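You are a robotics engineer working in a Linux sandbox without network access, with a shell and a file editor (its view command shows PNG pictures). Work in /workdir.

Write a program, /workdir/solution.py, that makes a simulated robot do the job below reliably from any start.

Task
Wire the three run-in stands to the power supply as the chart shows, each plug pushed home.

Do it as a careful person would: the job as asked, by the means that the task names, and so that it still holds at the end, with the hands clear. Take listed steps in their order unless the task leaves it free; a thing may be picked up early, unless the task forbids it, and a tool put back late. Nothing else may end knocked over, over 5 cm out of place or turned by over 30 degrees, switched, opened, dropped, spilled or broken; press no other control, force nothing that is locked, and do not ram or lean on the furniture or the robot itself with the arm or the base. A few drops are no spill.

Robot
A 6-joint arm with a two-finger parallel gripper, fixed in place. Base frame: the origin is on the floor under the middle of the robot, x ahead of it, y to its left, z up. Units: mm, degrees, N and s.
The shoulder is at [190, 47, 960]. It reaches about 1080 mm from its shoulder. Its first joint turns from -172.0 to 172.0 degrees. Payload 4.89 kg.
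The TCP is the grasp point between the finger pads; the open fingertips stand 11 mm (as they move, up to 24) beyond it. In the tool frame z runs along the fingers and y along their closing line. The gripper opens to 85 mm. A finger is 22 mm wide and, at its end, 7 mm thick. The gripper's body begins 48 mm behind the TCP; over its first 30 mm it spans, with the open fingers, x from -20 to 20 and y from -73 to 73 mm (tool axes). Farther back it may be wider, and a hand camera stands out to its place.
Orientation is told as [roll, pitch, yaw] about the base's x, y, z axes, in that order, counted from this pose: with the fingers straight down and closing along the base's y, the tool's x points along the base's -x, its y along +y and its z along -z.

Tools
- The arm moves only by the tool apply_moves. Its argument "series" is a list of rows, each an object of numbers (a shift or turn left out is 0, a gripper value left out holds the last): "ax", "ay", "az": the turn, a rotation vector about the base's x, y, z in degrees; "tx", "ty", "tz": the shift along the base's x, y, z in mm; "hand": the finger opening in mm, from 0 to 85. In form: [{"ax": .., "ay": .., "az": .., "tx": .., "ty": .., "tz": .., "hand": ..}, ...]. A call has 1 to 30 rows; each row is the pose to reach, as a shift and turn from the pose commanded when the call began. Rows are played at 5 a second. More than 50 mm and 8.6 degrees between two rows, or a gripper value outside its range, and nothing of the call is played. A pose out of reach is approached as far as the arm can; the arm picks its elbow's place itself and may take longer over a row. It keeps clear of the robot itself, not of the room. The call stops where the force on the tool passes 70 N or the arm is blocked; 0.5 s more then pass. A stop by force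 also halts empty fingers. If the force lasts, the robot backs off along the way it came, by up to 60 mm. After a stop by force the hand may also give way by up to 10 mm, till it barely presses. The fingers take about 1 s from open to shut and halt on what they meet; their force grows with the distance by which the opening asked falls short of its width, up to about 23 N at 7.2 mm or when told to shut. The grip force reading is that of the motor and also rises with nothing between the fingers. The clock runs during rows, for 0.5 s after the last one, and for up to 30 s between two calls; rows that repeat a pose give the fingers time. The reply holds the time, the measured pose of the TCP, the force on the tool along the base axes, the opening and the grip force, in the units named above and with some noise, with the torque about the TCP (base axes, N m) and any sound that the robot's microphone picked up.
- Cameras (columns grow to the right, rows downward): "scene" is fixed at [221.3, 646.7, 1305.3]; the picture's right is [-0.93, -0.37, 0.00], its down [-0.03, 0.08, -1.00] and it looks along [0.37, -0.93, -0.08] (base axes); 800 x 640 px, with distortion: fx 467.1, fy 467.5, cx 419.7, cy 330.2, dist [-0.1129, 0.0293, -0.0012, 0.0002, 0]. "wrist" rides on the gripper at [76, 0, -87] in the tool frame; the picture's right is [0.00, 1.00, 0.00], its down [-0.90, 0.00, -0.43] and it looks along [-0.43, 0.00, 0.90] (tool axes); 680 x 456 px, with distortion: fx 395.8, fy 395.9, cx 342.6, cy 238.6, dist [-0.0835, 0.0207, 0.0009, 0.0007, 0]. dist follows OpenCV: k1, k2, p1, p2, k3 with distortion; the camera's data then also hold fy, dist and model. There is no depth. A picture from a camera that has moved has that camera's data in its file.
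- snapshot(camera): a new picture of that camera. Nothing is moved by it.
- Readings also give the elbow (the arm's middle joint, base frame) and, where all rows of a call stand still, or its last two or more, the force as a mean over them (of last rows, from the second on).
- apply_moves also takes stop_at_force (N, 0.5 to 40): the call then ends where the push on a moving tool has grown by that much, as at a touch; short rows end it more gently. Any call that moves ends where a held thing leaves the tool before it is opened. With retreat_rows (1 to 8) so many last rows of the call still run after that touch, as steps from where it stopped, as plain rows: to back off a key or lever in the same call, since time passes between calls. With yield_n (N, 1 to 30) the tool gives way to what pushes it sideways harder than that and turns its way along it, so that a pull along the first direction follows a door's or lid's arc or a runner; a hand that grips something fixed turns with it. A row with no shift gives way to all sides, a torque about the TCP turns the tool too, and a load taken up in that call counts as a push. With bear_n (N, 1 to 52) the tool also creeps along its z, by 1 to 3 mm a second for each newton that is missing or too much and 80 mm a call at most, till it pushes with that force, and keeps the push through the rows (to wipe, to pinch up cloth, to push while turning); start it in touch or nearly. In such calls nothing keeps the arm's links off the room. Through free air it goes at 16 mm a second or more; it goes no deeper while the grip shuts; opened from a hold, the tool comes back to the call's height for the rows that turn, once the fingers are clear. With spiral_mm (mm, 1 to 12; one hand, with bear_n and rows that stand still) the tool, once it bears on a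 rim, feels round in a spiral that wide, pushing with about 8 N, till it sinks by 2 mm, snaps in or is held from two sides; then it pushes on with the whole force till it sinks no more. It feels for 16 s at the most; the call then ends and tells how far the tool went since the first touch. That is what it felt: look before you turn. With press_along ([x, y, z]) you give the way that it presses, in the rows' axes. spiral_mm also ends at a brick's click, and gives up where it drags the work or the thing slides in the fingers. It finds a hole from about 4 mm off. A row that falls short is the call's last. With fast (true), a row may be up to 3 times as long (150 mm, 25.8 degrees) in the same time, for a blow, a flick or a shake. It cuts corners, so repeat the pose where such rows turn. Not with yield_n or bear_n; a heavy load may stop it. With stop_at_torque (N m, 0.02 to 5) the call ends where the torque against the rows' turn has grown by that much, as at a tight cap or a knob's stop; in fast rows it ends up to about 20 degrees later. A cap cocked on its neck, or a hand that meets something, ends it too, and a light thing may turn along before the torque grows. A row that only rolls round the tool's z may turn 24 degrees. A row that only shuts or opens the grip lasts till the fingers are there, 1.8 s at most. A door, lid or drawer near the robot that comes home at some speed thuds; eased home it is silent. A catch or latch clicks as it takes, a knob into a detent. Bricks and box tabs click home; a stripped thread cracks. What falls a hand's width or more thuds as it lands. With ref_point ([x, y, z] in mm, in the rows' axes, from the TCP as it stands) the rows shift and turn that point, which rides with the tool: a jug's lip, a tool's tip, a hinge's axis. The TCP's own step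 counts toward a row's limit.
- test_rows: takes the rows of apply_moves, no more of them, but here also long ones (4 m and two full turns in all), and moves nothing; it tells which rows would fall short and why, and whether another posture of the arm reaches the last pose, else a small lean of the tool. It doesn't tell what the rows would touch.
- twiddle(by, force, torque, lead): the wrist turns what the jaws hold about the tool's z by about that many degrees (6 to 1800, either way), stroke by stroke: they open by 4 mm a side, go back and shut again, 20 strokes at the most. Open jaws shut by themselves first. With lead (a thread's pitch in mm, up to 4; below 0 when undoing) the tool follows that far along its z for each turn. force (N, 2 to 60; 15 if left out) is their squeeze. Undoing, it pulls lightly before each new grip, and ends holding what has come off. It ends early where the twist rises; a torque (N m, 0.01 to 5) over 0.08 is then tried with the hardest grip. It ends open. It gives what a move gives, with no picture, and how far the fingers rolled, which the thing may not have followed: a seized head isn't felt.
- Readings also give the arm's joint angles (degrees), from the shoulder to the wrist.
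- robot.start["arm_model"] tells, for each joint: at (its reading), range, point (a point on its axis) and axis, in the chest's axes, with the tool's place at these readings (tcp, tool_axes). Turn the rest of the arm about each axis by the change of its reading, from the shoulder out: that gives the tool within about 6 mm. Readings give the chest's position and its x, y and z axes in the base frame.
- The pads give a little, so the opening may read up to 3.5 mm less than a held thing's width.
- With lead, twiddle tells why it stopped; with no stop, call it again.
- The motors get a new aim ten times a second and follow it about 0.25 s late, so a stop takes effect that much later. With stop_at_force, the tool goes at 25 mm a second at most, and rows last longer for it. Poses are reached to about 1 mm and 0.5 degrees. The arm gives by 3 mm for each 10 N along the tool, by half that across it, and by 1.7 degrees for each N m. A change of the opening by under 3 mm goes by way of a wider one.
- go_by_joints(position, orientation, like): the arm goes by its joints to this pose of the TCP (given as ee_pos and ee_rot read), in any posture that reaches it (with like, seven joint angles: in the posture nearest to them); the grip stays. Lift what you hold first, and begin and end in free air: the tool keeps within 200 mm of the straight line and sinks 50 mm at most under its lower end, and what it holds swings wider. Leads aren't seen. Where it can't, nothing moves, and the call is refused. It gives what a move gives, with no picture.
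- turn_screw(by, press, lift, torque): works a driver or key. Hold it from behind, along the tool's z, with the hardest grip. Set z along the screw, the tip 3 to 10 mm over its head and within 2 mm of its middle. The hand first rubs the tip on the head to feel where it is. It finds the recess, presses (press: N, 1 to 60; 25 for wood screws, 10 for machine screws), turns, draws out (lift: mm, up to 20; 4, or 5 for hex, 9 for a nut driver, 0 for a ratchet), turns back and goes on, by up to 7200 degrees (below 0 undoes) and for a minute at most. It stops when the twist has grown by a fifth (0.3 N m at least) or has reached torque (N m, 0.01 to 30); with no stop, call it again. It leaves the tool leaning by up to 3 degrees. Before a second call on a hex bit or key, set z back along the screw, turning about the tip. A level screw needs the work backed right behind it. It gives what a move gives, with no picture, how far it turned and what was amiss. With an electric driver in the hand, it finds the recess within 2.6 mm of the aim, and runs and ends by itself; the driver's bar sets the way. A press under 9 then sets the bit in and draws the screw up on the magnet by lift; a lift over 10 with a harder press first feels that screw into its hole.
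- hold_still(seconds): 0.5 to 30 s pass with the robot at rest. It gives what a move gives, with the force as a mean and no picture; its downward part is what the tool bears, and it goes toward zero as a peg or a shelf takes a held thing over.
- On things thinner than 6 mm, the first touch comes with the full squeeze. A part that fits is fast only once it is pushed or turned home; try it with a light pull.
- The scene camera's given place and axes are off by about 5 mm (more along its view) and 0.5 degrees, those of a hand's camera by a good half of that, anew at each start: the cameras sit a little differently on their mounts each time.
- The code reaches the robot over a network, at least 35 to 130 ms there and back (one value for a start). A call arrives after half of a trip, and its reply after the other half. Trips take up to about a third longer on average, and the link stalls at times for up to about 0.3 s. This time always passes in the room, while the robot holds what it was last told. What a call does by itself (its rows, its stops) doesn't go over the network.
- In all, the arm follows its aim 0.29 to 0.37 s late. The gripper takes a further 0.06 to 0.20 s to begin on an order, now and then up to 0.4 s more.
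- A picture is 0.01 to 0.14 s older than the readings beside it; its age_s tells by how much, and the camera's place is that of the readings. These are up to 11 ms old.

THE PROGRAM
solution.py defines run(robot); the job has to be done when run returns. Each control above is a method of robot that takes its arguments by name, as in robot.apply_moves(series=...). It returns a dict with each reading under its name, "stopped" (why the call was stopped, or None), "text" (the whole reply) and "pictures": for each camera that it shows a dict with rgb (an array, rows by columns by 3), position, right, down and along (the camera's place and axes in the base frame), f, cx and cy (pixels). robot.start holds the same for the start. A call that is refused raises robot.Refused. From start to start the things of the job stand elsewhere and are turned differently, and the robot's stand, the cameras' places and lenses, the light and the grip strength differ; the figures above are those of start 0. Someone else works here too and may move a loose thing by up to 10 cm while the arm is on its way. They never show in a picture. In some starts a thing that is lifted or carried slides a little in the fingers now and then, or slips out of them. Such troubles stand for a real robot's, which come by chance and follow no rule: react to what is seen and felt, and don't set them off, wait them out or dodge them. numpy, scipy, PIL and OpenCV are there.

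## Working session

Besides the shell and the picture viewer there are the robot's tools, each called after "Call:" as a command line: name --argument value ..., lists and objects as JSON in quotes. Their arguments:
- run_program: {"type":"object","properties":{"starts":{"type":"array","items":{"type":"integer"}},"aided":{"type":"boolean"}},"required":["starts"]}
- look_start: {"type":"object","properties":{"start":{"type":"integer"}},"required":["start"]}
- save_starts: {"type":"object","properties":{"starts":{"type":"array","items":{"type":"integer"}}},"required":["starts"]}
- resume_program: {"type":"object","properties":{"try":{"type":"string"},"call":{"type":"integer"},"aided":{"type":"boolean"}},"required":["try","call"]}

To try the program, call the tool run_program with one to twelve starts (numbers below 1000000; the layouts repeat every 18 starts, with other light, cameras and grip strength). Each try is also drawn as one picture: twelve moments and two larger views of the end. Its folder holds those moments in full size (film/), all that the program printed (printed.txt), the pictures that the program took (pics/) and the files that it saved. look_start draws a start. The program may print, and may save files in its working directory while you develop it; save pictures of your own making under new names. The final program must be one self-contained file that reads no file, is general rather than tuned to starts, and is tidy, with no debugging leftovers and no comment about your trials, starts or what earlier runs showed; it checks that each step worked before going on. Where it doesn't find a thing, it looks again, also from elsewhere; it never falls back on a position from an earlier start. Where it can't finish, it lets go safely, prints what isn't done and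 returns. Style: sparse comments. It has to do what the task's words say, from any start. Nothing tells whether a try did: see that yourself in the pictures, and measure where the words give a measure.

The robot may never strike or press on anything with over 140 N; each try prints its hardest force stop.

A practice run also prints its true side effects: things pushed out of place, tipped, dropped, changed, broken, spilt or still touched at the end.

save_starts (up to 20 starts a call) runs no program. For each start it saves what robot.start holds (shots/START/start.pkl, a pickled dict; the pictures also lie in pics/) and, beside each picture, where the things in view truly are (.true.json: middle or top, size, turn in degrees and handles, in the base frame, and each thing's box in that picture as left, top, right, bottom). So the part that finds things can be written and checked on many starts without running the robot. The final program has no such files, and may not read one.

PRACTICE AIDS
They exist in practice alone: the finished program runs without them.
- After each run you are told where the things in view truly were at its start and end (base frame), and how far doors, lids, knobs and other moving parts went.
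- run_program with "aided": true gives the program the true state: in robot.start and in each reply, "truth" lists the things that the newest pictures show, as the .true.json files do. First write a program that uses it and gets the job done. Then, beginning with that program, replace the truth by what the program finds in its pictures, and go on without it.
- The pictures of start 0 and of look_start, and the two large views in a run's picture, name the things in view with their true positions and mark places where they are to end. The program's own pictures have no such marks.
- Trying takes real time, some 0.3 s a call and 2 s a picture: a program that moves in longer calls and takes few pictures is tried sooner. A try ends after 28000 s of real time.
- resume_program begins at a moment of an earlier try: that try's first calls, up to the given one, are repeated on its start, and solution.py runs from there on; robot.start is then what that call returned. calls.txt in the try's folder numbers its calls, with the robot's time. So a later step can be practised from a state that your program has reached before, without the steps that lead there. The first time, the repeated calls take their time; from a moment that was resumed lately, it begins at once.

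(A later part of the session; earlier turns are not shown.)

View /workdir/pics/a.png

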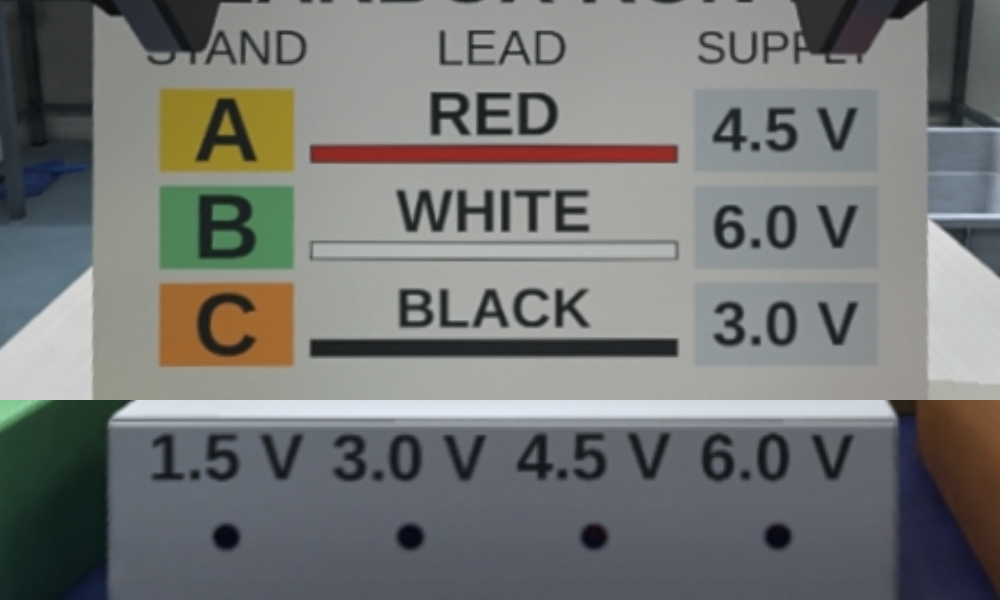

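```bash
cd /workdir && ls -la . src dev data runs | head -120 && cat src/10_core.py
```

```text
.:
total 52
drwxr-xr-x  9 agent agent  4096 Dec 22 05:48 .
drwxr-xr-x 22 root  root   4096 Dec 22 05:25 ..
drwxr-xr-x  2 agent agent  4096 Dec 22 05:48 data
drwxr-xr-x  2 agent agent  4096 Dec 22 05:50 dev
drwxr-xr-x  2 agent agent  4096 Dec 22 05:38 pics
drwxr-xr-x 18 agent agent  4096 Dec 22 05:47 runs
drwxr-xr-x 20 agent agent  4096 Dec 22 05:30 shots
-rw-r--r--  1 agent agent 15740 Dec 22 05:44 solution.py
drwxr-xr-x  2 agent agent  4096 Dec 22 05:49 src
drwxr-xr-x  3 agent agent  4096 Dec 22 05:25 start0

data:
total 8
drwxr-xr-x 2 agent agent 4096 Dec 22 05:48 .
drwxr-xr-x 9 agent agent 4096 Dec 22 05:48 ..
lrwxrwxrwx 1 agent agent   18 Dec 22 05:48 s0 -> ../runs/007_start0
lrwxrwxrwx 1 agent agent   18 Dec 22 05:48 s1 -> ../runs/007_start1
lrwxrwxrwx 1 agent agent   19 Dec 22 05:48 s11 -> ../runs/007_start11
lrwxrwxrwx 1 agent agent   19 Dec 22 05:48 s13 -> ../runs/007_start13
lrwxrwxrwx 1 agent agent   19 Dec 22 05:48 s14 -> ../runs/007_start14
lrwxrwxrwx 1 agent agent   19 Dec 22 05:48 s16 -> ../runs/007_start16
lrwxrwxrwx 1 agent agent   18 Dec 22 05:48 s4 -> ../runs/006_start4
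lrwxrwxrwx 1 agent agent   18 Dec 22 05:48 s6 -> ../runs/007_start6
lrwxrwxrwx 1 agent agent   18 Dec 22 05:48 s7 -> ../runs/007_start7

dev:
total 64
drwxr-xr-x 2 agent agent 4096 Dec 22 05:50 .
drwxr-xr-x 9 agent agent 4096 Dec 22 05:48 ..
-rw-r--r-- 1 agent agent 1524 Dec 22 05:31 base.py
-rw-r--r-- 1 agent agent 2356 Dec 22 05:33 cam.py
-rw-r--r-- 1 agent agent 2626 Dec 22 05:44 collect.py
-rw-r--r-- 1 agent agent  579 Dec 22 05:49 lib.py
-rw-r--r-- 1 agent agent  313 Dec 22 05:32 mont.py
-rw-r--r-- 1 agent agent  878 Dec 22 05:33 t1.py
-rw-r--r-- 1 agent agent 1271 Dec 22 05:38 t2.py
-rw-r--r-- 1 agent agent 1073 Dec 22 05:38 t3.py
-rw-r--r-- 1 agent agent  667 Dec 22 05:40 t4.py
-rw-r--r-- 1 agent agent  836 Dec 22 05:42 t5.py
-rw-r--r-- 1 agent agent  440 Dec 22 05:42 t6.py
-rw-r--r-- 1 agent agent  663 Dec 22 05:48 t7.py
-rw-r--r-- 1 agent agent  900 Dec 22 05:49 t8.py
-rw-r--r-- 1 agent agent 1165 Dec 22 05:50 t9.py

runs:
total 72
drwxr-xr-x 18 agent agent 4096 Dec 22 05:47 .
drwxr-xr-x  9 agent agent 4096 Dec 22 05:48 ..
drwxr-xr-x  4 agent agent 4096 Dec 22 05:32 002_start0
drwxr-xr-x  4 agent agent 4096 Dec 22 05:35 003_start0
drwxr-xr-x  4 agent agent 4096 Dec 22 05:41 004_start0
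drwxr-xr-x  4 agent agent 4096 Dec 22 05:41 004_start16
drwxr-xr-x  4 agent agent 4096 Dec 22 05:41 004_start4
drwxr-xr-x  4 agent agent 4096 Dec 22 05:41 004_start6
drwxr-xr-x  4 agent agent 4096 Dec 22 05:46 006_start4
drwxr-xr-x  4 agent agent 4096 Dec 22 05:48 007_start0
drwxr-xr-x  4 agent agent 4096 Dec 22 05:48 007_start1
drwxr-xr-x  4 agent agent 4096 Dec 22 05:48 007_start11
drwxr-xr-x  4 agent agent 4096 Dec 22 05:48 007_start13
drwxr-xr-x  4 agent agent 4096 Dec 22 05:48 007_start14
drwxr-xr-x  4 agent agent 4096 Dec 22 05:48 007_start16
drwxr-xr-x  4 agent agent 4096 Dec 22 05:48 007_start6
drwxr-xr-x  4 agent agent 4096 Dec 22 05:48 007_start7
drwxr-xr-x  4 agent agent 4096 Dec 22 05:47 007_start9

src:
total 28
drwxr-xr-x 2 agent agent 4096 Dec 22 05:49 .
drwxr-xr-x 9 agent agent 4096 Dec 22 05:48 ..
-rw-r--r-- 1 agent agent 9147 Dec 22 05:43 10_core.py
-rw-r--r-- 1 agent agent 1972 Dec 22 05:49 15_hand.py
-rw-r--r-- 1 agent agent 3967 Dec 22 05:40 20_arm.py
"""Wire the run-in stands to the supply as the chart shows."""
import itertools
import math

import cv2
import numpy as np
from scipy import ndimage, optimize
from scipy.spatial.transform import Rotation

# Bench frame: origin on the table under the middle of the supply's face, x into the boxes, y left.
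STANDS = {'A': 'yellow', 'B': 'green', 'C': 'orange'}
OUTLETS = ('1.5 V', '3.0 V', '4.5 V', '6.0 V')
SOCKET_Y = {'A': 294.0, 'B': 174.0, '1.5 V': 69.0, '3.0 V': 23.0, '4.5 V': -23.0, '6.0 V': -69.0, 'C': -181.0}
SOCKET_Z = 36.0
BENCH_HEIGHT = 750.0
LEADS = ('red', 'white', 'black')

DOWN = np.diag([-1.0, 1.0, -1.0])
UP = np.array([0.0, 0.0, 1.0])


class Trouble(Exception):
    pass


def turn(yaw=0.0, roll=0.0, pitch=0.0):
    return Rotation.from_euler('ZXY', [yaw, roll, pitch], degrees=True).as_matrix()


def heading(yaw):
    return np.array([math.cos(math.radians(yaw)), math.sin(math.radians(yaw)), 0.0])


def wrap(angle):
    return (angle + 180.0) % 360.0 - 180.0


def unit(v):
    return v / np.linalg.norm(v, axis=-1, keepdims=True)


def grid(*axes):
    return np.stack(np.meshgrid(*axes, indexing='ij'), -1).astype(float)


class Frame:
    def __init__(self, origin, yaw):
        self.origin, self.yaw, self.axes = np.array(origin, float), yaw, turn(yaw)

    def world(self, p):
        return self.origin + np.asarray(p, float) @ self.axes.T

    def local(self, p):
        return (np.asarray(p, float) - self.origin) @ self.axes


class View:
    """A picture with its camera."""

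    def __init__(self, picture, balance=1.0):
        self.rgb = picture['rgb'].astype(np.float32) * np.float32(balance)
        self.eye = np.array(picture['position'], float)
        u, _, vt = np.linalg.svd(np.array([picture[k] for k in ('right', 'down', 'along')], float))
        self.axes = u @ vt
        self.focus = np.array([picture['f'], picture.get('fy', picture['f'])])
        self.centre = np.array([picture['cx'], picture['cy']])
        self.dist = np.array(picture.get('dist', np.zeros(5)), float)
        self.given = self.eye, self.axes
        self.hidden = np.zeros(self.rgb.shape[:2], np.uint8)

    def correct(self, fix):
        """Apply a mounting error: a shift (mm) and a turn (degrees) in the camera's own axes."""
        eye, axes = self.given
        self.eye = eye + fix[:3] @ axes
        self.axes = Rotation.from_rotvec(fix[3:], degrees=True).as_matrix() @ axes
        return self

    def project(self, points):
        q = (np.asarray(points, float) - self.eye) @ self.axes.T
        depth = np.maximum(q[..., 2], 1.0)
        x, y = np.clip(q[..., 0] / depth, -3, 3), np.clip(q[..., 1] / depth, -3, 3)
        k1, k2, p1, p2, k3 = self.dist
        r = np.minimum(x * x + y * y, 2.0)
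        g = 1 + r * (k1 + r * (k2 + r * k3))
        bent = np.stack([x * g + 2 * p1 * x * y + p2 * (r + 2 * x * x),
                         y * g + 2 * p2 * x * y + p1 * (r + 2 * y * y)], -1)
        return np.where(q[..., 2:] > 1.0, bent * self.focus + self.centre, -99.0)

    def sample(self, points):
        """The colours at these points, and whether each is in sight."""
        uv = self.project(points).astype(np.float32)
        shape = uv.shape[:-1]
        uv = uv.reshape(shape[0], -1, 2)
        colour = cv2.remap(self.rgb, uv, None, cv2.INTER_LINEAR, borderMode=cv2.BORDER_REPLICATE)
        hidden = cv2.remap(self.hidden, uv, None, cv2.INTER_NEAREST, borderValue=1)
        return colour.reshape(shape + (3,)), hidden.reshape(shape) == 0

    def hit(self, point, anchor, normal):
        """Where the line of sight through a point meets a plane."""
        ray = np.asarray(point, float) - self.eye
        return self.eye + ray * (((anchor - self.eye) @ normal) / (ray @ normal))[..., None]


def paints(rgb):
    hue, sat, val = np.moveaxis(cv2.cvtColor(np.ascontiguousarray(rgb, np.float32), cv2.COLOR_RGB2HSV), -1, 0)
    lit = val > 25
    return {'yellow': lit & (hue > 38) & (hue < 66) & (sat > 0.4),
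            'orange': lit & (hue > 14) & (hue < 36) & (sat > 0.45),
            'green': lit & (hue > 95) & (hue < 160) & (sat > 0.25),
            'blue': lit & (hue > 215) & (hue < 255) & (sat > 0.25)}


def grey_balance(rgb):
    pixels = rgb.reshape(-1, 3).astype(float) + 1
    pixels = pixels[(pixels.max(1) < 250) & (pixels.sum(1) > np.median(pixels.sum(1)))]
    cast = np.median(pixels / pixels.mean(1, keepdims=True), 0)
    return cast.mean() / cast


def find_row(view, height):
    """The rough bench frame, from the stands' colours with the blue table before them."""
    cell = 8.0
    floor = grid(np.arange(-700, 1300, cell), np.arange(-1300, 1300, cell), [BENCH_HEIGHT + height])[:, :, 0]
    rgb, seen = view.sample(floor)
    share = {name: cv2.GaussianBlur((mask & seen).astype(np.float32), (0, 0), 40 / cell)
             for name, mask in paints(rgb).items()}
    share['blue'] = np.float32(ndimage.maximum_filter(share['blue'], 25) > 0.2) + 0.05
    marks = [(STANDS[s], (50, SOCKET_Y[s], 0)) for s in STANDS] + [('blue', (-110, 0, 0))]
    near = np.hypot(floor[..., 0], floor[..., 1]) < 1200
    best = 0.0, None
    for yaw in np.arange(-180, 180, 2.0):
        score = near
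        for name, place in marks:
            dx, dy, _ = turn(yaw) @ place / cell
            score = score * cv2.warpAffine(share[name], np.float32([[1, 0, -dy], [0, 1, -dx]]), near.shape[::-1])
        at = np.unravel_index(score.argmax(), score.shape)
        if score[at] > best[0]:
            best = score[at], Frame([*floor[at][:2], BENCH_HEIGHT], yaw)
    return best[1] if best[0] > 1e-4 else None


def find_holes(view, bench):
    """Round dark spots on the plane of the faces, as points on that plane."""
    cell = 0.5
    face = bench.world(grid([0], np.arange(-320, 430, cell), np.arange(-20, 100, cell))[0])
    rgb, seen = view.sample(face)
    light = np.log(rgb.mean(-1) + 8)
    radius = np.linalg.norm(grid(np.arange(-14, 15), np.arange(-14, 15)), axis=-1) * cell
    core = cv2.dilate(light, np.uint8(radius < 1.3))
    ring = cv2.erode(cv2.GaussianBlur(light, (0, 0), 1), np.uint8(abs(radius - 6.4) < 0.4))
    depth = (ring - core) * ndimage.binary_erosion(seen, iterations=15)
    holes = []
    for i, j in np.argwhere((depth > 0.22) & (depth == ndimage.maximum_filter(depth, 21))):
        for _ in range(2):
            patch = np.s_[i - 14:i + 15, j - 14:j + 15]
            if light[patch].shape != radius.shape:
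                break
            rim = np.median(light[patch][radius > 6])
            weight = np.clip((rim - light[patch]) / (rim - light[i, j] + 1e-6) - 0.3, 0, 0.4) * (radius < 6) + 1e-9
            di, dj = ndimage.center_of_mass(weight)
            i, j = i + round(di - 14), j + round(dj - 14)
        else:
            holes.append(np.tensordot(weight, face[patch], 2) / weight.sum())
    return np.array(holes).reshape(-1, 3)


def fit_bench(sockets):
    """The bench frame that lays the row's pattern on these sockets."""
    names = sorted(sockets, key=SOCKET_Y.get)
    ys = np.array([SOCKET_Y[n] for n in names])
    left, origin = np.polyfit(ys, np.array([sockets[n] for n in names]), 1)
    return Frame(origin - SOCKET_Z * UP, math.degrees(math.atan2(-left[0], left[1])))


def name_holes(view, bench, slack):
    """Match the spots in a picture to the row of sockets, which is at most slack off."""
    spots = view.hit(find_holes(view, bench), bench.world([0, 0, SOCKET_Z]), UP)
    pairs = [(name, spot) for name, y in SOCKET_Y.items() for spot in spots
             if np.linalg.norm(bench.local(spot)[:2] - [0, y]) < slack]
    best, best_score = {}, 0.0
    for (a, p), (b, q) in itertools.combinations(pairs, 2):
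        if a == b or abs(np.linalg.norm(p - q) - abs(SOCKET_Y[a] - SOCKET_Y[b])) > 12:
            continue
        guess = fit_bench({a: p, b: q})
        if abs(wrap(guess.yaw - bench.yaw)) > 15:
            continue
        found, score = {}, 0.0
        for name, y in SOCKET_Y.items():
            miss = np.linalg.norm(spots - guess.world([0, y, SOCKET_Z]), axis=1)
            if miss.min() < 8:
                found[name] = spots[miss.argmin()]
                score += 1 - miss.min() / 20
        if score > best_score:
            best, best_score = found, score
    return best


def calibrate(sightings):
    """The sockets and the camera's mounting error, from (view, socket, pixel) triples."""
    names = sorted({name for _, name, _ in sightings})
    first = {name: point for _, name, point in sightings}
    pixels = [view.project(point) for view, _, point in sightings]

    def misfit(x):
        for view in {view for view, _, _ in sightings}:
            view.correct(x[:6])
        places = dict(zip(names, x[6:].reshape(-1, 3)))
        seen = [(view.project(places[name]) - pixel) / 0.3 for (view, name, _), pixel in zip(sightings, pixels)]
        return np.r_[x[:3] / 3.0, x[3:6] / 0.4, np.ravel(seen)]

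    start = np.r_[np.zeros(6), np.ravel([first[name] for name in names])]
    fit = optimize.least_squares(misfit, start, loss='soft_l1')
    error = 0.3 * np.median(np.abs(misfit(fit.x)[6:]))
    return dict(zip(names, fit.x[6:].reshape(-1, 3))), fit.x[:6], error
```

```bash
cd /workdir && cat src/15_hand.py src/20_arm.py dev/collect.py dev/lib.py dev/t8.py
```

```text
CAMERA = np.array([76.0, 0.0, -87.0])


def finger_length(opening):
    """How far the fingertips stand beyond the TCP."""
    return math.sqrt(57.15 ** 2 - (opening / 2 - 4.9) ** 2) - 32.85


def hand_parts(opening):
    """The gripper as convex parts, each given by its corners in the tool frame."""
    tip, pad = finger_length(opening), opening / 2
    swing = math.radians(46) * (1 - opening / 85)
    knuckle = 30.6 + 31.5 * math.cos(swing) + 4 * math.sin(swing), -84 + 31.5 * math.sin(swing)
    outlines = [(11, [(pad, tip), (pad + 7, tip), (pad + 7, tip - 38), (pad, tip - 38)]),
                (11, [(pad + 7, tip - 9), (pad + 12, tip - 16), (pad + 14, tip - 38), (pad + 7, tip - 38)]),
                (14, [(pad + 2, tip - 38), (pad + 14, tip - 38), (pad + 30, tip - 46), (pad + 32, tip - 53),
                      (knuckle[0] + 6, knuckle[1] + 2), (knuckle[0] + 4, knuckle[1] - 8), (25, -90)]),
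                (20, [(pad + 2, tip - 41), (pad + 14, tip - 41), (20, -80), (6, -80)])]
    parts = [np.array([(x, side * y, z) for y, z in outline for x in (-half, half)])
             for half, outline in outlines for side in (-1, 1)]
    return parts + [grid(*spans).reshape(-1, 3) for spans in (
        ((-20, 20), (-25, 25), (-90, -62)), ((-38, 38), (-38, 38), (-200, -86)),
        ((-59, -36), (-22, 22), (-126, -80)), ((60, 106), (-23, 23), (-122, -77)))]


def mask_hand(view, place, axes, opening):
    for part in hand_parts(opening)[:8]:
        corners = view.project(place + part @ axes.T)
        cv2.fillConvexPoly(view.hidden, cv2.convexHull(np.int32(corners.round())), 1)
    view.hidden = cv2.dilate(view.hidden, np.ones((7, 7), np.uint8))
    return view


def white_balance(view, bench):
    """Gains that make the supply's grey lid neutral."""
    rgb, seen = view.sample(bench.world(grid(np.arange(80, 108, 2), np.arange(-80, 80, 2), [65])[:, :, 0]))
    cast = np.median(rgb[seen], 0) / [0.96, 1.0, 1.02]
    return cast.mean() / cast


class Arm:
    """Moves by (yaw, roll, pitch): the roll is about the level line that the yaw points along."""

    def __init__(self, robot):
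        self.robot = robot
        model = robot.start['arm_model']
        point, axis = np.array(model['point']), np.array(model['axis'])
        tcp, along = np.array(model['tcp']), np.array(model['tool_axes'][2])
        self.shoulder = point[0] + robot.start['chest position']
        self.tool_length = (tcp - point[5]) @ along
        wrist = tcp - self.tool_length * along
        self.side_offset = (wrist - point[0]) @ axis[1]
        self.wrist_offset = abs((wrist - point[4]) @ axis[5])
        self.span = sum(np.linalg.norm(np.cross(point[b] - point[a], axis[1])) for a, b in ((1, 3), (3, 4)))
        self.note(robot.start)

    def note(self, reply):
        self.reply = reply
        self.place = np.array(reply['ee_pos'], float)
        attitude = Rotation.from_euler('xyz', reply['ee_rot'], degrees=True)
        self.axes = attitude.as_matrix() @ DOWN
        self.angles = attitude.as_euler('ZXY', degrees=True)
        joints = reply['joint angles']
        self.angles[0] += 360 * round((joints[0] - joints[6] - self.angles[0]) / 360)
        self.opening = reply['gripper_width']
        return reply

    def posture(self, place, angles):
        """How far the arm is from being stretched out (mm), and its first and last joint (degrees)."""
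        axes = turn(*angles) @ DOWN
        wrist = place - self.tool_length * axes[:, 2] - self.shoulder
        radius = max(math.hypot(wrist[0], wrist[1]), self.side_offset + 1)
        first = math.degrees(math.atan2(wrist[1], wrist[0]) - math.asin(self.side_offset / radius))
        side = heading(first + 90)
        outward = unit(np.cross(axes[:, 2], side))
        stretch = np.linalg.norm(np.cross(wrist - self.wrist_offset * outward, side))
        last = math.degrees(math.atan2(-outward @ axes[:, 1], -outward @ axes[:, 0]))
        return self.span - stretch, first, -last

    def reaches(self, place, angles, spare=15.0):
        slack, _, last = self.posture(place, angles)
        return spare < slack < self.span - 170 and abs(last) < 168

    def play(self, rows, **options):
        series = [dict(zip(('tx', 'ty', 'tz', 'ax', 'ay', 'az', 'hand'), map(float, row))) for row in rows]
        return self.note(self.robot.apply_moves(series=series, **options))

    def go(self, place, angles=None, hand=None, step=45.0, swing=8.0, rest=0, **options):
        """Go in a straight line; True if nothing stopped the arm."""
        place = np.array(place, float)
        angles = np.array(self.angles if angles is None else angles, float)
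        _, first, last = self.posture(place, angles)
        angles[0] += 360 * round((first - last - angles[0]) / 360)
        while True:
            shift, change = place - self.place, angles - self.angles
            count = max(1, math.ceil(np.linalg.norm(shift) / step), math.ceil(1.2 * np.linalg.norm(change) / swing))
            rows = []
            for k in range(1, min(count, 26) + 1):
                spin = Rotation.from_matrix(turn(*self.angles + change * k / count) @ turn(*self.angles).T)
                rows.append([*shift * k / count, *spin.as_rotvec(degrees=True)] + ([] if hand is None else [hand]))
                if np.linalg.norm(change) * k / count > 150:
                    break
            done = len(rows) == count
            if self.play(rows + rows[-1:] * (rest if done else 0), **options)['stopped']:
                return False
            if done:
                return True

    def settle(self, place, angles=None, **options):
        for _ in range(4):
            if not self.go(place, angles, rest=2, **options):
                return False
            if np.linalg.norm(self.place - place) < 0.5:
                break
        return True

    def grip(self, opening):
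        self.play([[0, 0, 0, 0, 0, 0, opening]] * 2)
        return self.opening

CAMERA = np.array([76.0, 0.0, -87.0])
SIGHT = np.array([-0.33, 0.0, 0.944])

def aim(arm, target, distance, angles):
    angles = np.array(angles, float)
    outward = unit((target - arm.shoulder) * [1, 1, 0]) @ turn(angles[0])
    for lean in range(0, 60, 4):
        leaning = angles + [0, lean * outward[1], -lean * outward[0]]
        place = target - turn(*leaning) @ DOWN @ (CAMERA + distance * SIGHT)
        if arm.reaches(place, leaning, 25):
            return place, leaning
    raise Trouble('no view')

def run(robot):
    import pickle
    arm = Arm(robot)
    scene = robot.start['pictures']['scene']
    row = find_row(View(scene, grey_balance(scene['rgb'])), 30)
    log = {'row': (row.origin, row.yaw), 'shots': []}
    def look(name, target, distance, angles, hand=None):
        p, a = aim(arm, row.world(target), distance, np.array(angles) + [row.yaw, 0, 0])
        ok = arm.go(p, a, hand=hand, rest=3)
        r = robot.snapshot(camera='wrist')
        log['shots'].append((name, arm.place, arm.axes, arm.opening, r['pictures']['wrist'], r.get('truth')))
        if not ok: print(name, 'stopped')
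        return View(r['pictures']['wrist'])
    arm.go([*arm.place[:2], max(arm.place[2], 1100)])
    row = find_row(look('over', (30, 50, 50), 520, (0, 0, 0)), 50)
    v = look('s', (0, 55, 36), 420, (0, 0, -35))
    f = name_holes(v, row, 80)
    r0, row = row, fit_bench(f)
    S = [(v, k, q) for k, q in f.items()]
    look('chart', (170, 40, 140), 420, (0, 0, -44))
    for t, d, a in (((0, -40, 40), 250, (0, 0, -42)), ((0, -70, 36), 270, (-30, 0, -25)), ((0, -60, 36), 240, (0, -15, -12)), ((0, 170, 36), 270, (30, 0, -25)), ((0, 200, 36), 240, (-10, 0, -12))):
        v = look('s', t, d, a)
        S += [(v, k, q) for k, q in name_holes(v, row, 25).items()]
    so, fix, err = calibrate(S)
    row = fit_bench(so)
    print(len(S), row.local(r0.origin).round(), round(r0.yaw - row.yaw), row.origin.round(1), round(row.yaw, 2), fix.round(1), round(err, 2))
    log['row'] = (row.origin, row.yaw); log['fix'] = fix; log['sockets'] = so
    for y in (260, 50, -160):
        look('t', (-140, y, 0), 470, (0, 0, 5))
    plugs = {(t['name'], tuple(t['centre'])): t for s in log['shots'][-3:] for t in s[5] if 'plug' in t['name']}
    for (n, c), t in sorted(plugs.items(), key=lambda kv: row.local(kv[0][1])[1]):
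        q = row.local(c)
        yaw = wrap(t['yaw'] + 90 - row.yaw)
        if (yaw > 0) != (q[1] > 50): yaw = wrap(yaw + 180)
        look(('c', n, c, yaw), q, 260, (yaw, 0, 5))
        look(('d', n, c, yaw), q, 225, (yaw, 0, -15), hand=85)
    pickle.dump(log, open('log.pkl', 'wb'))
import sys,pickle,time,glob,os
for f in sorted(glob.glob('/workdir/src/*.py')): exec(compile(open(f).read(),f,'exec'))
from PIL import Image
np.set_printoptions(suppress=True,linewidth=200,precision=2)
def loadlog(d):
    log=pickle.load(open(d+'/log.pkl','rb'))
    bench=Frame(*log['row'])
    bal=white_balance(View(log['shots'][0][4]),bench)
    shots=[(name,mask_hand(View(pic,bal).correct(log['fix']),p,ax,op),tr) for name,p,ax,op,pic,tr in log['shots']]
    return log,bench,bal,shots
def save(a,f='pics/a.png'): Image.fromarray(np.clip(a,0,255).astype(np.uint8)).save(f)
from lib import *
rows=[]
for d in sys.argv[1:]:
    log,bench,bal,shots=loadlog(d); print(d,bal)
    P=bench.world(grid(np.arange(20,-370,-1.),np.arange(450,-350,-1.),[6])[:,:,0])
    F=[];S=[];I=[]
    for name,v,tr in shots:
        if name!='t': continue
        rgb,seen=v.sample(P); L=np.log(rgb+6)
        def hp(f): return f-cv2.medianBlur(np.uint8(np.clip(f*40,0,255)),41)/40
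        red=(rgb[...,0]-rgb[...,1:].max(-1))/(rgb.sum(-1)+20)
        F.append([np.clip((red-.04)/.12,0,1),np.clip((hp(L.min(-1))-.15)/.5,0,1),np.clip((-hp(L[...,2]-.6*L[...,:2].mean(-1))-.05)/.25,0,1)])
        S.append(seen); I.append(rgb)
    F=np.array(F);S=np.array(S)[:,None];I=np.array(I)
    n=S.sum(0)
    M=(F*S).sum(0)/np.maximum(n,1); M[1]=np.where(S,F,1).min(0)[1]*(n[0]>0)
    im=np.where(S[:,0,...,None],I,255).min(0)
    rows.append(np.hstack([im*1.3,M.transpose(1,2,0)*255]))
save(np.vstack(rows))
```

```bash
cd /workdir && cat dev/t9.py; PYTHONPATH=$PYTHONPATH:dev python dev/t8.py data/s0 data/s1 data/s7 data/s13
```

```text
from lib import *
def tri(obs):
    A=np.zeros((3,3));b=np.zeros(3)
    for v,p in obs:
        d=unit(p-v.eye);Q=np.eye(3)-np.outer(d,d);A+=Q;b+=Q@v.eye
    return np.linalg.solve(A,b)
for d in sys.argv[1:]:
    log,bench,bal,shots=loadlog(d)
    g=grid(np.arange(270,70,-1.),np.arange(350,-250,-1.))
    P=bench.world(np.stack([160+.15*g[...,0],g[...,1],g[...,0]],-1))
    o={}
    for k in (0,2):
        v=shots[k][1]
        rgb,seen=v.sample(P); m=paints(rgb)
        for c in ('yellow','green','orange'):
            L,n=ndimage.label(ndimage.binary_fill_holes(m[c]&seen))
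            if n==0: continue
            i=1+np.bincount(L.ravel())[1:].argmax()
            if ndimage.binary_dilation(L==i,iterations=2)[~seen].any(): continue
            o.setdefault(c,[]).append((v,P[L==i].mean(0)))
    print(d,{c:bench.local(tri(q)).round(1) for c,q in o.items() if len(q)>1})
g=grid(np.arange(270,70,-.5),np.arange(300,-200,-.5))
P=bench.world(np.stack([155+.17*g[...,0],g[...,1],g[...,0]],-1))
a=shots[2][1].sample(P)[0]
b=shots[3][1].sample(bench.world(grid([0],np.arange(125,-125,-.25),np.arange(70,20,-.25))[0].transpose(1,0,2)))[0]
save(np.vstack([a,b]))
data/s0 [0.99 0.99 1.02]
data/s1 [0.98 0.98 1.04]
data/s7 [0.97 0.98 1.05]
data/s13 [0.9  1.   1.12]
```

View /workdir/pics/a.png

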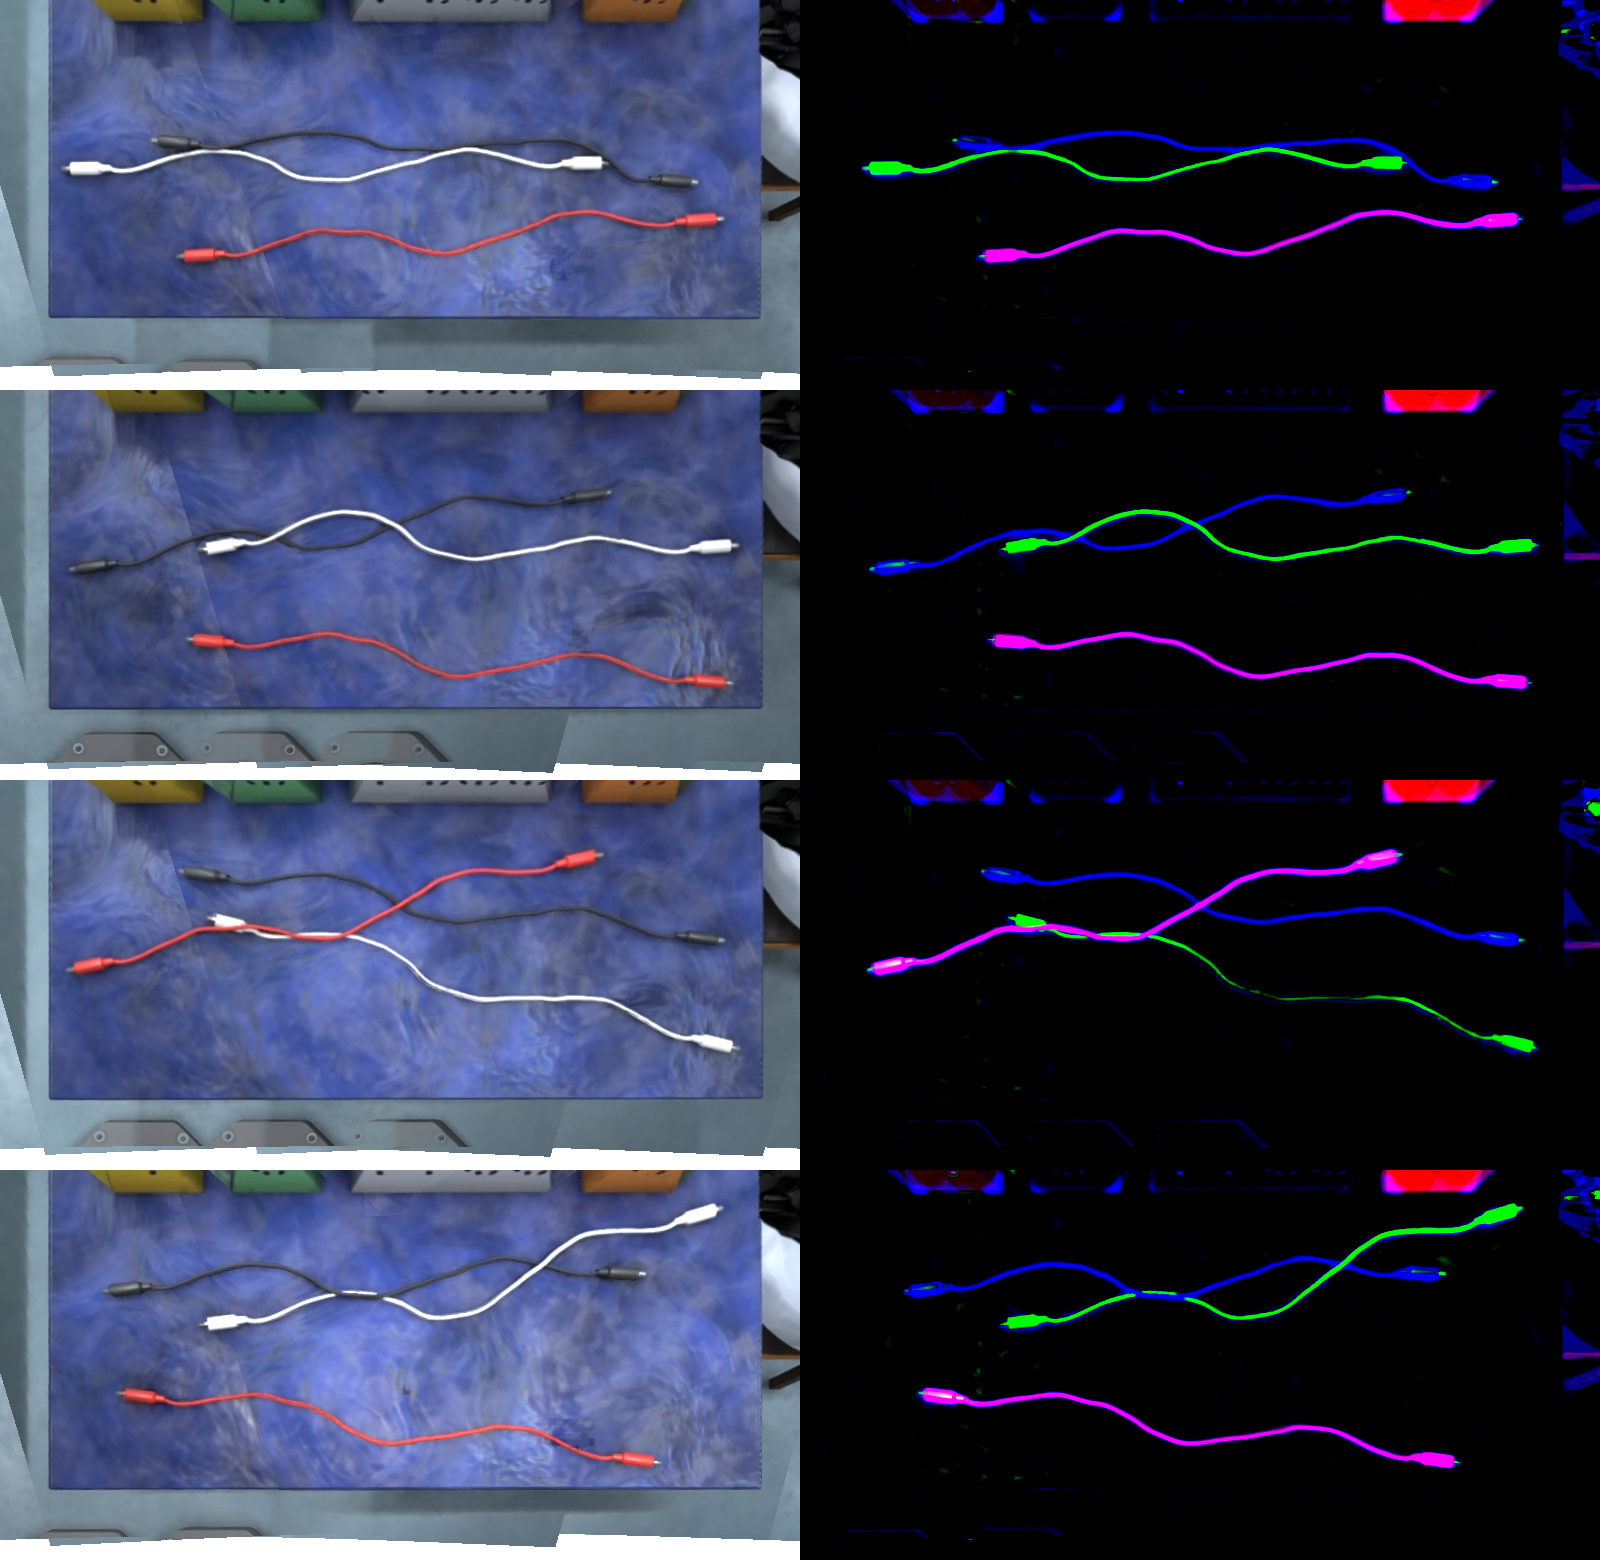

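View /workdir/start0/pics/000_scene.png

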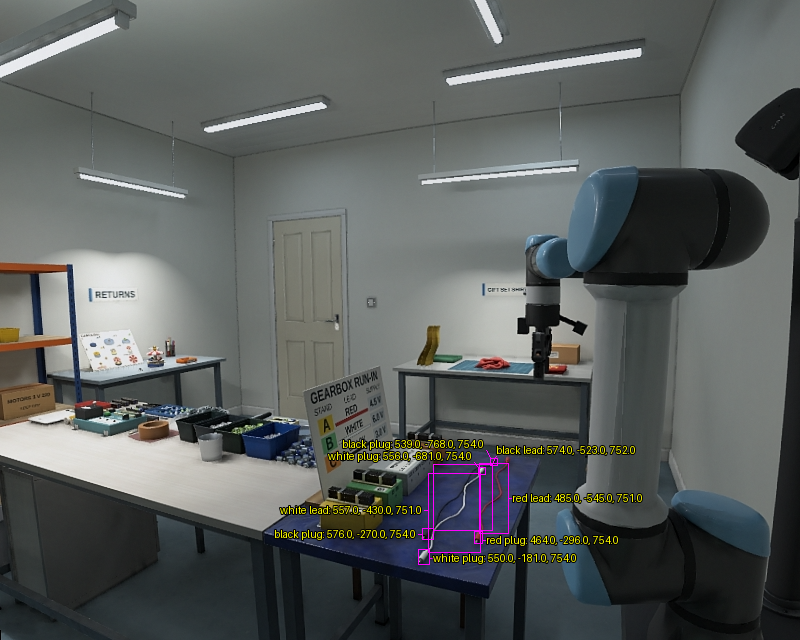

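```bash
cd /workdir && PYTHONPATH=$PYTHONPATH:dev python dev/t9.py data/s13; ls runs/007_start9/pics | head -30
```

```text
data/s13 {}
000_scene.json
000_scene.png
000_wrist.json
000_wrist.png
003_wrist.json
003_wrist.png
006_wrist.json
006_wrist.png
008_wrist.json
008_wrist.png
010_wrist.json
010_wrist.png
013_wrist.json
013_wrist.png
016_wrist.json
016_wrist.png
018_wrist.json
018_wrist.png
021_wrist.json
021_wrist.png
023_wrist.json
023_wrist.png
026_wrist.json
026_wrist.png
028_wrist.json
028_wrist.png
031_wrist.json
031_wrist.png
033_wrist.json
033_wrist.png
```

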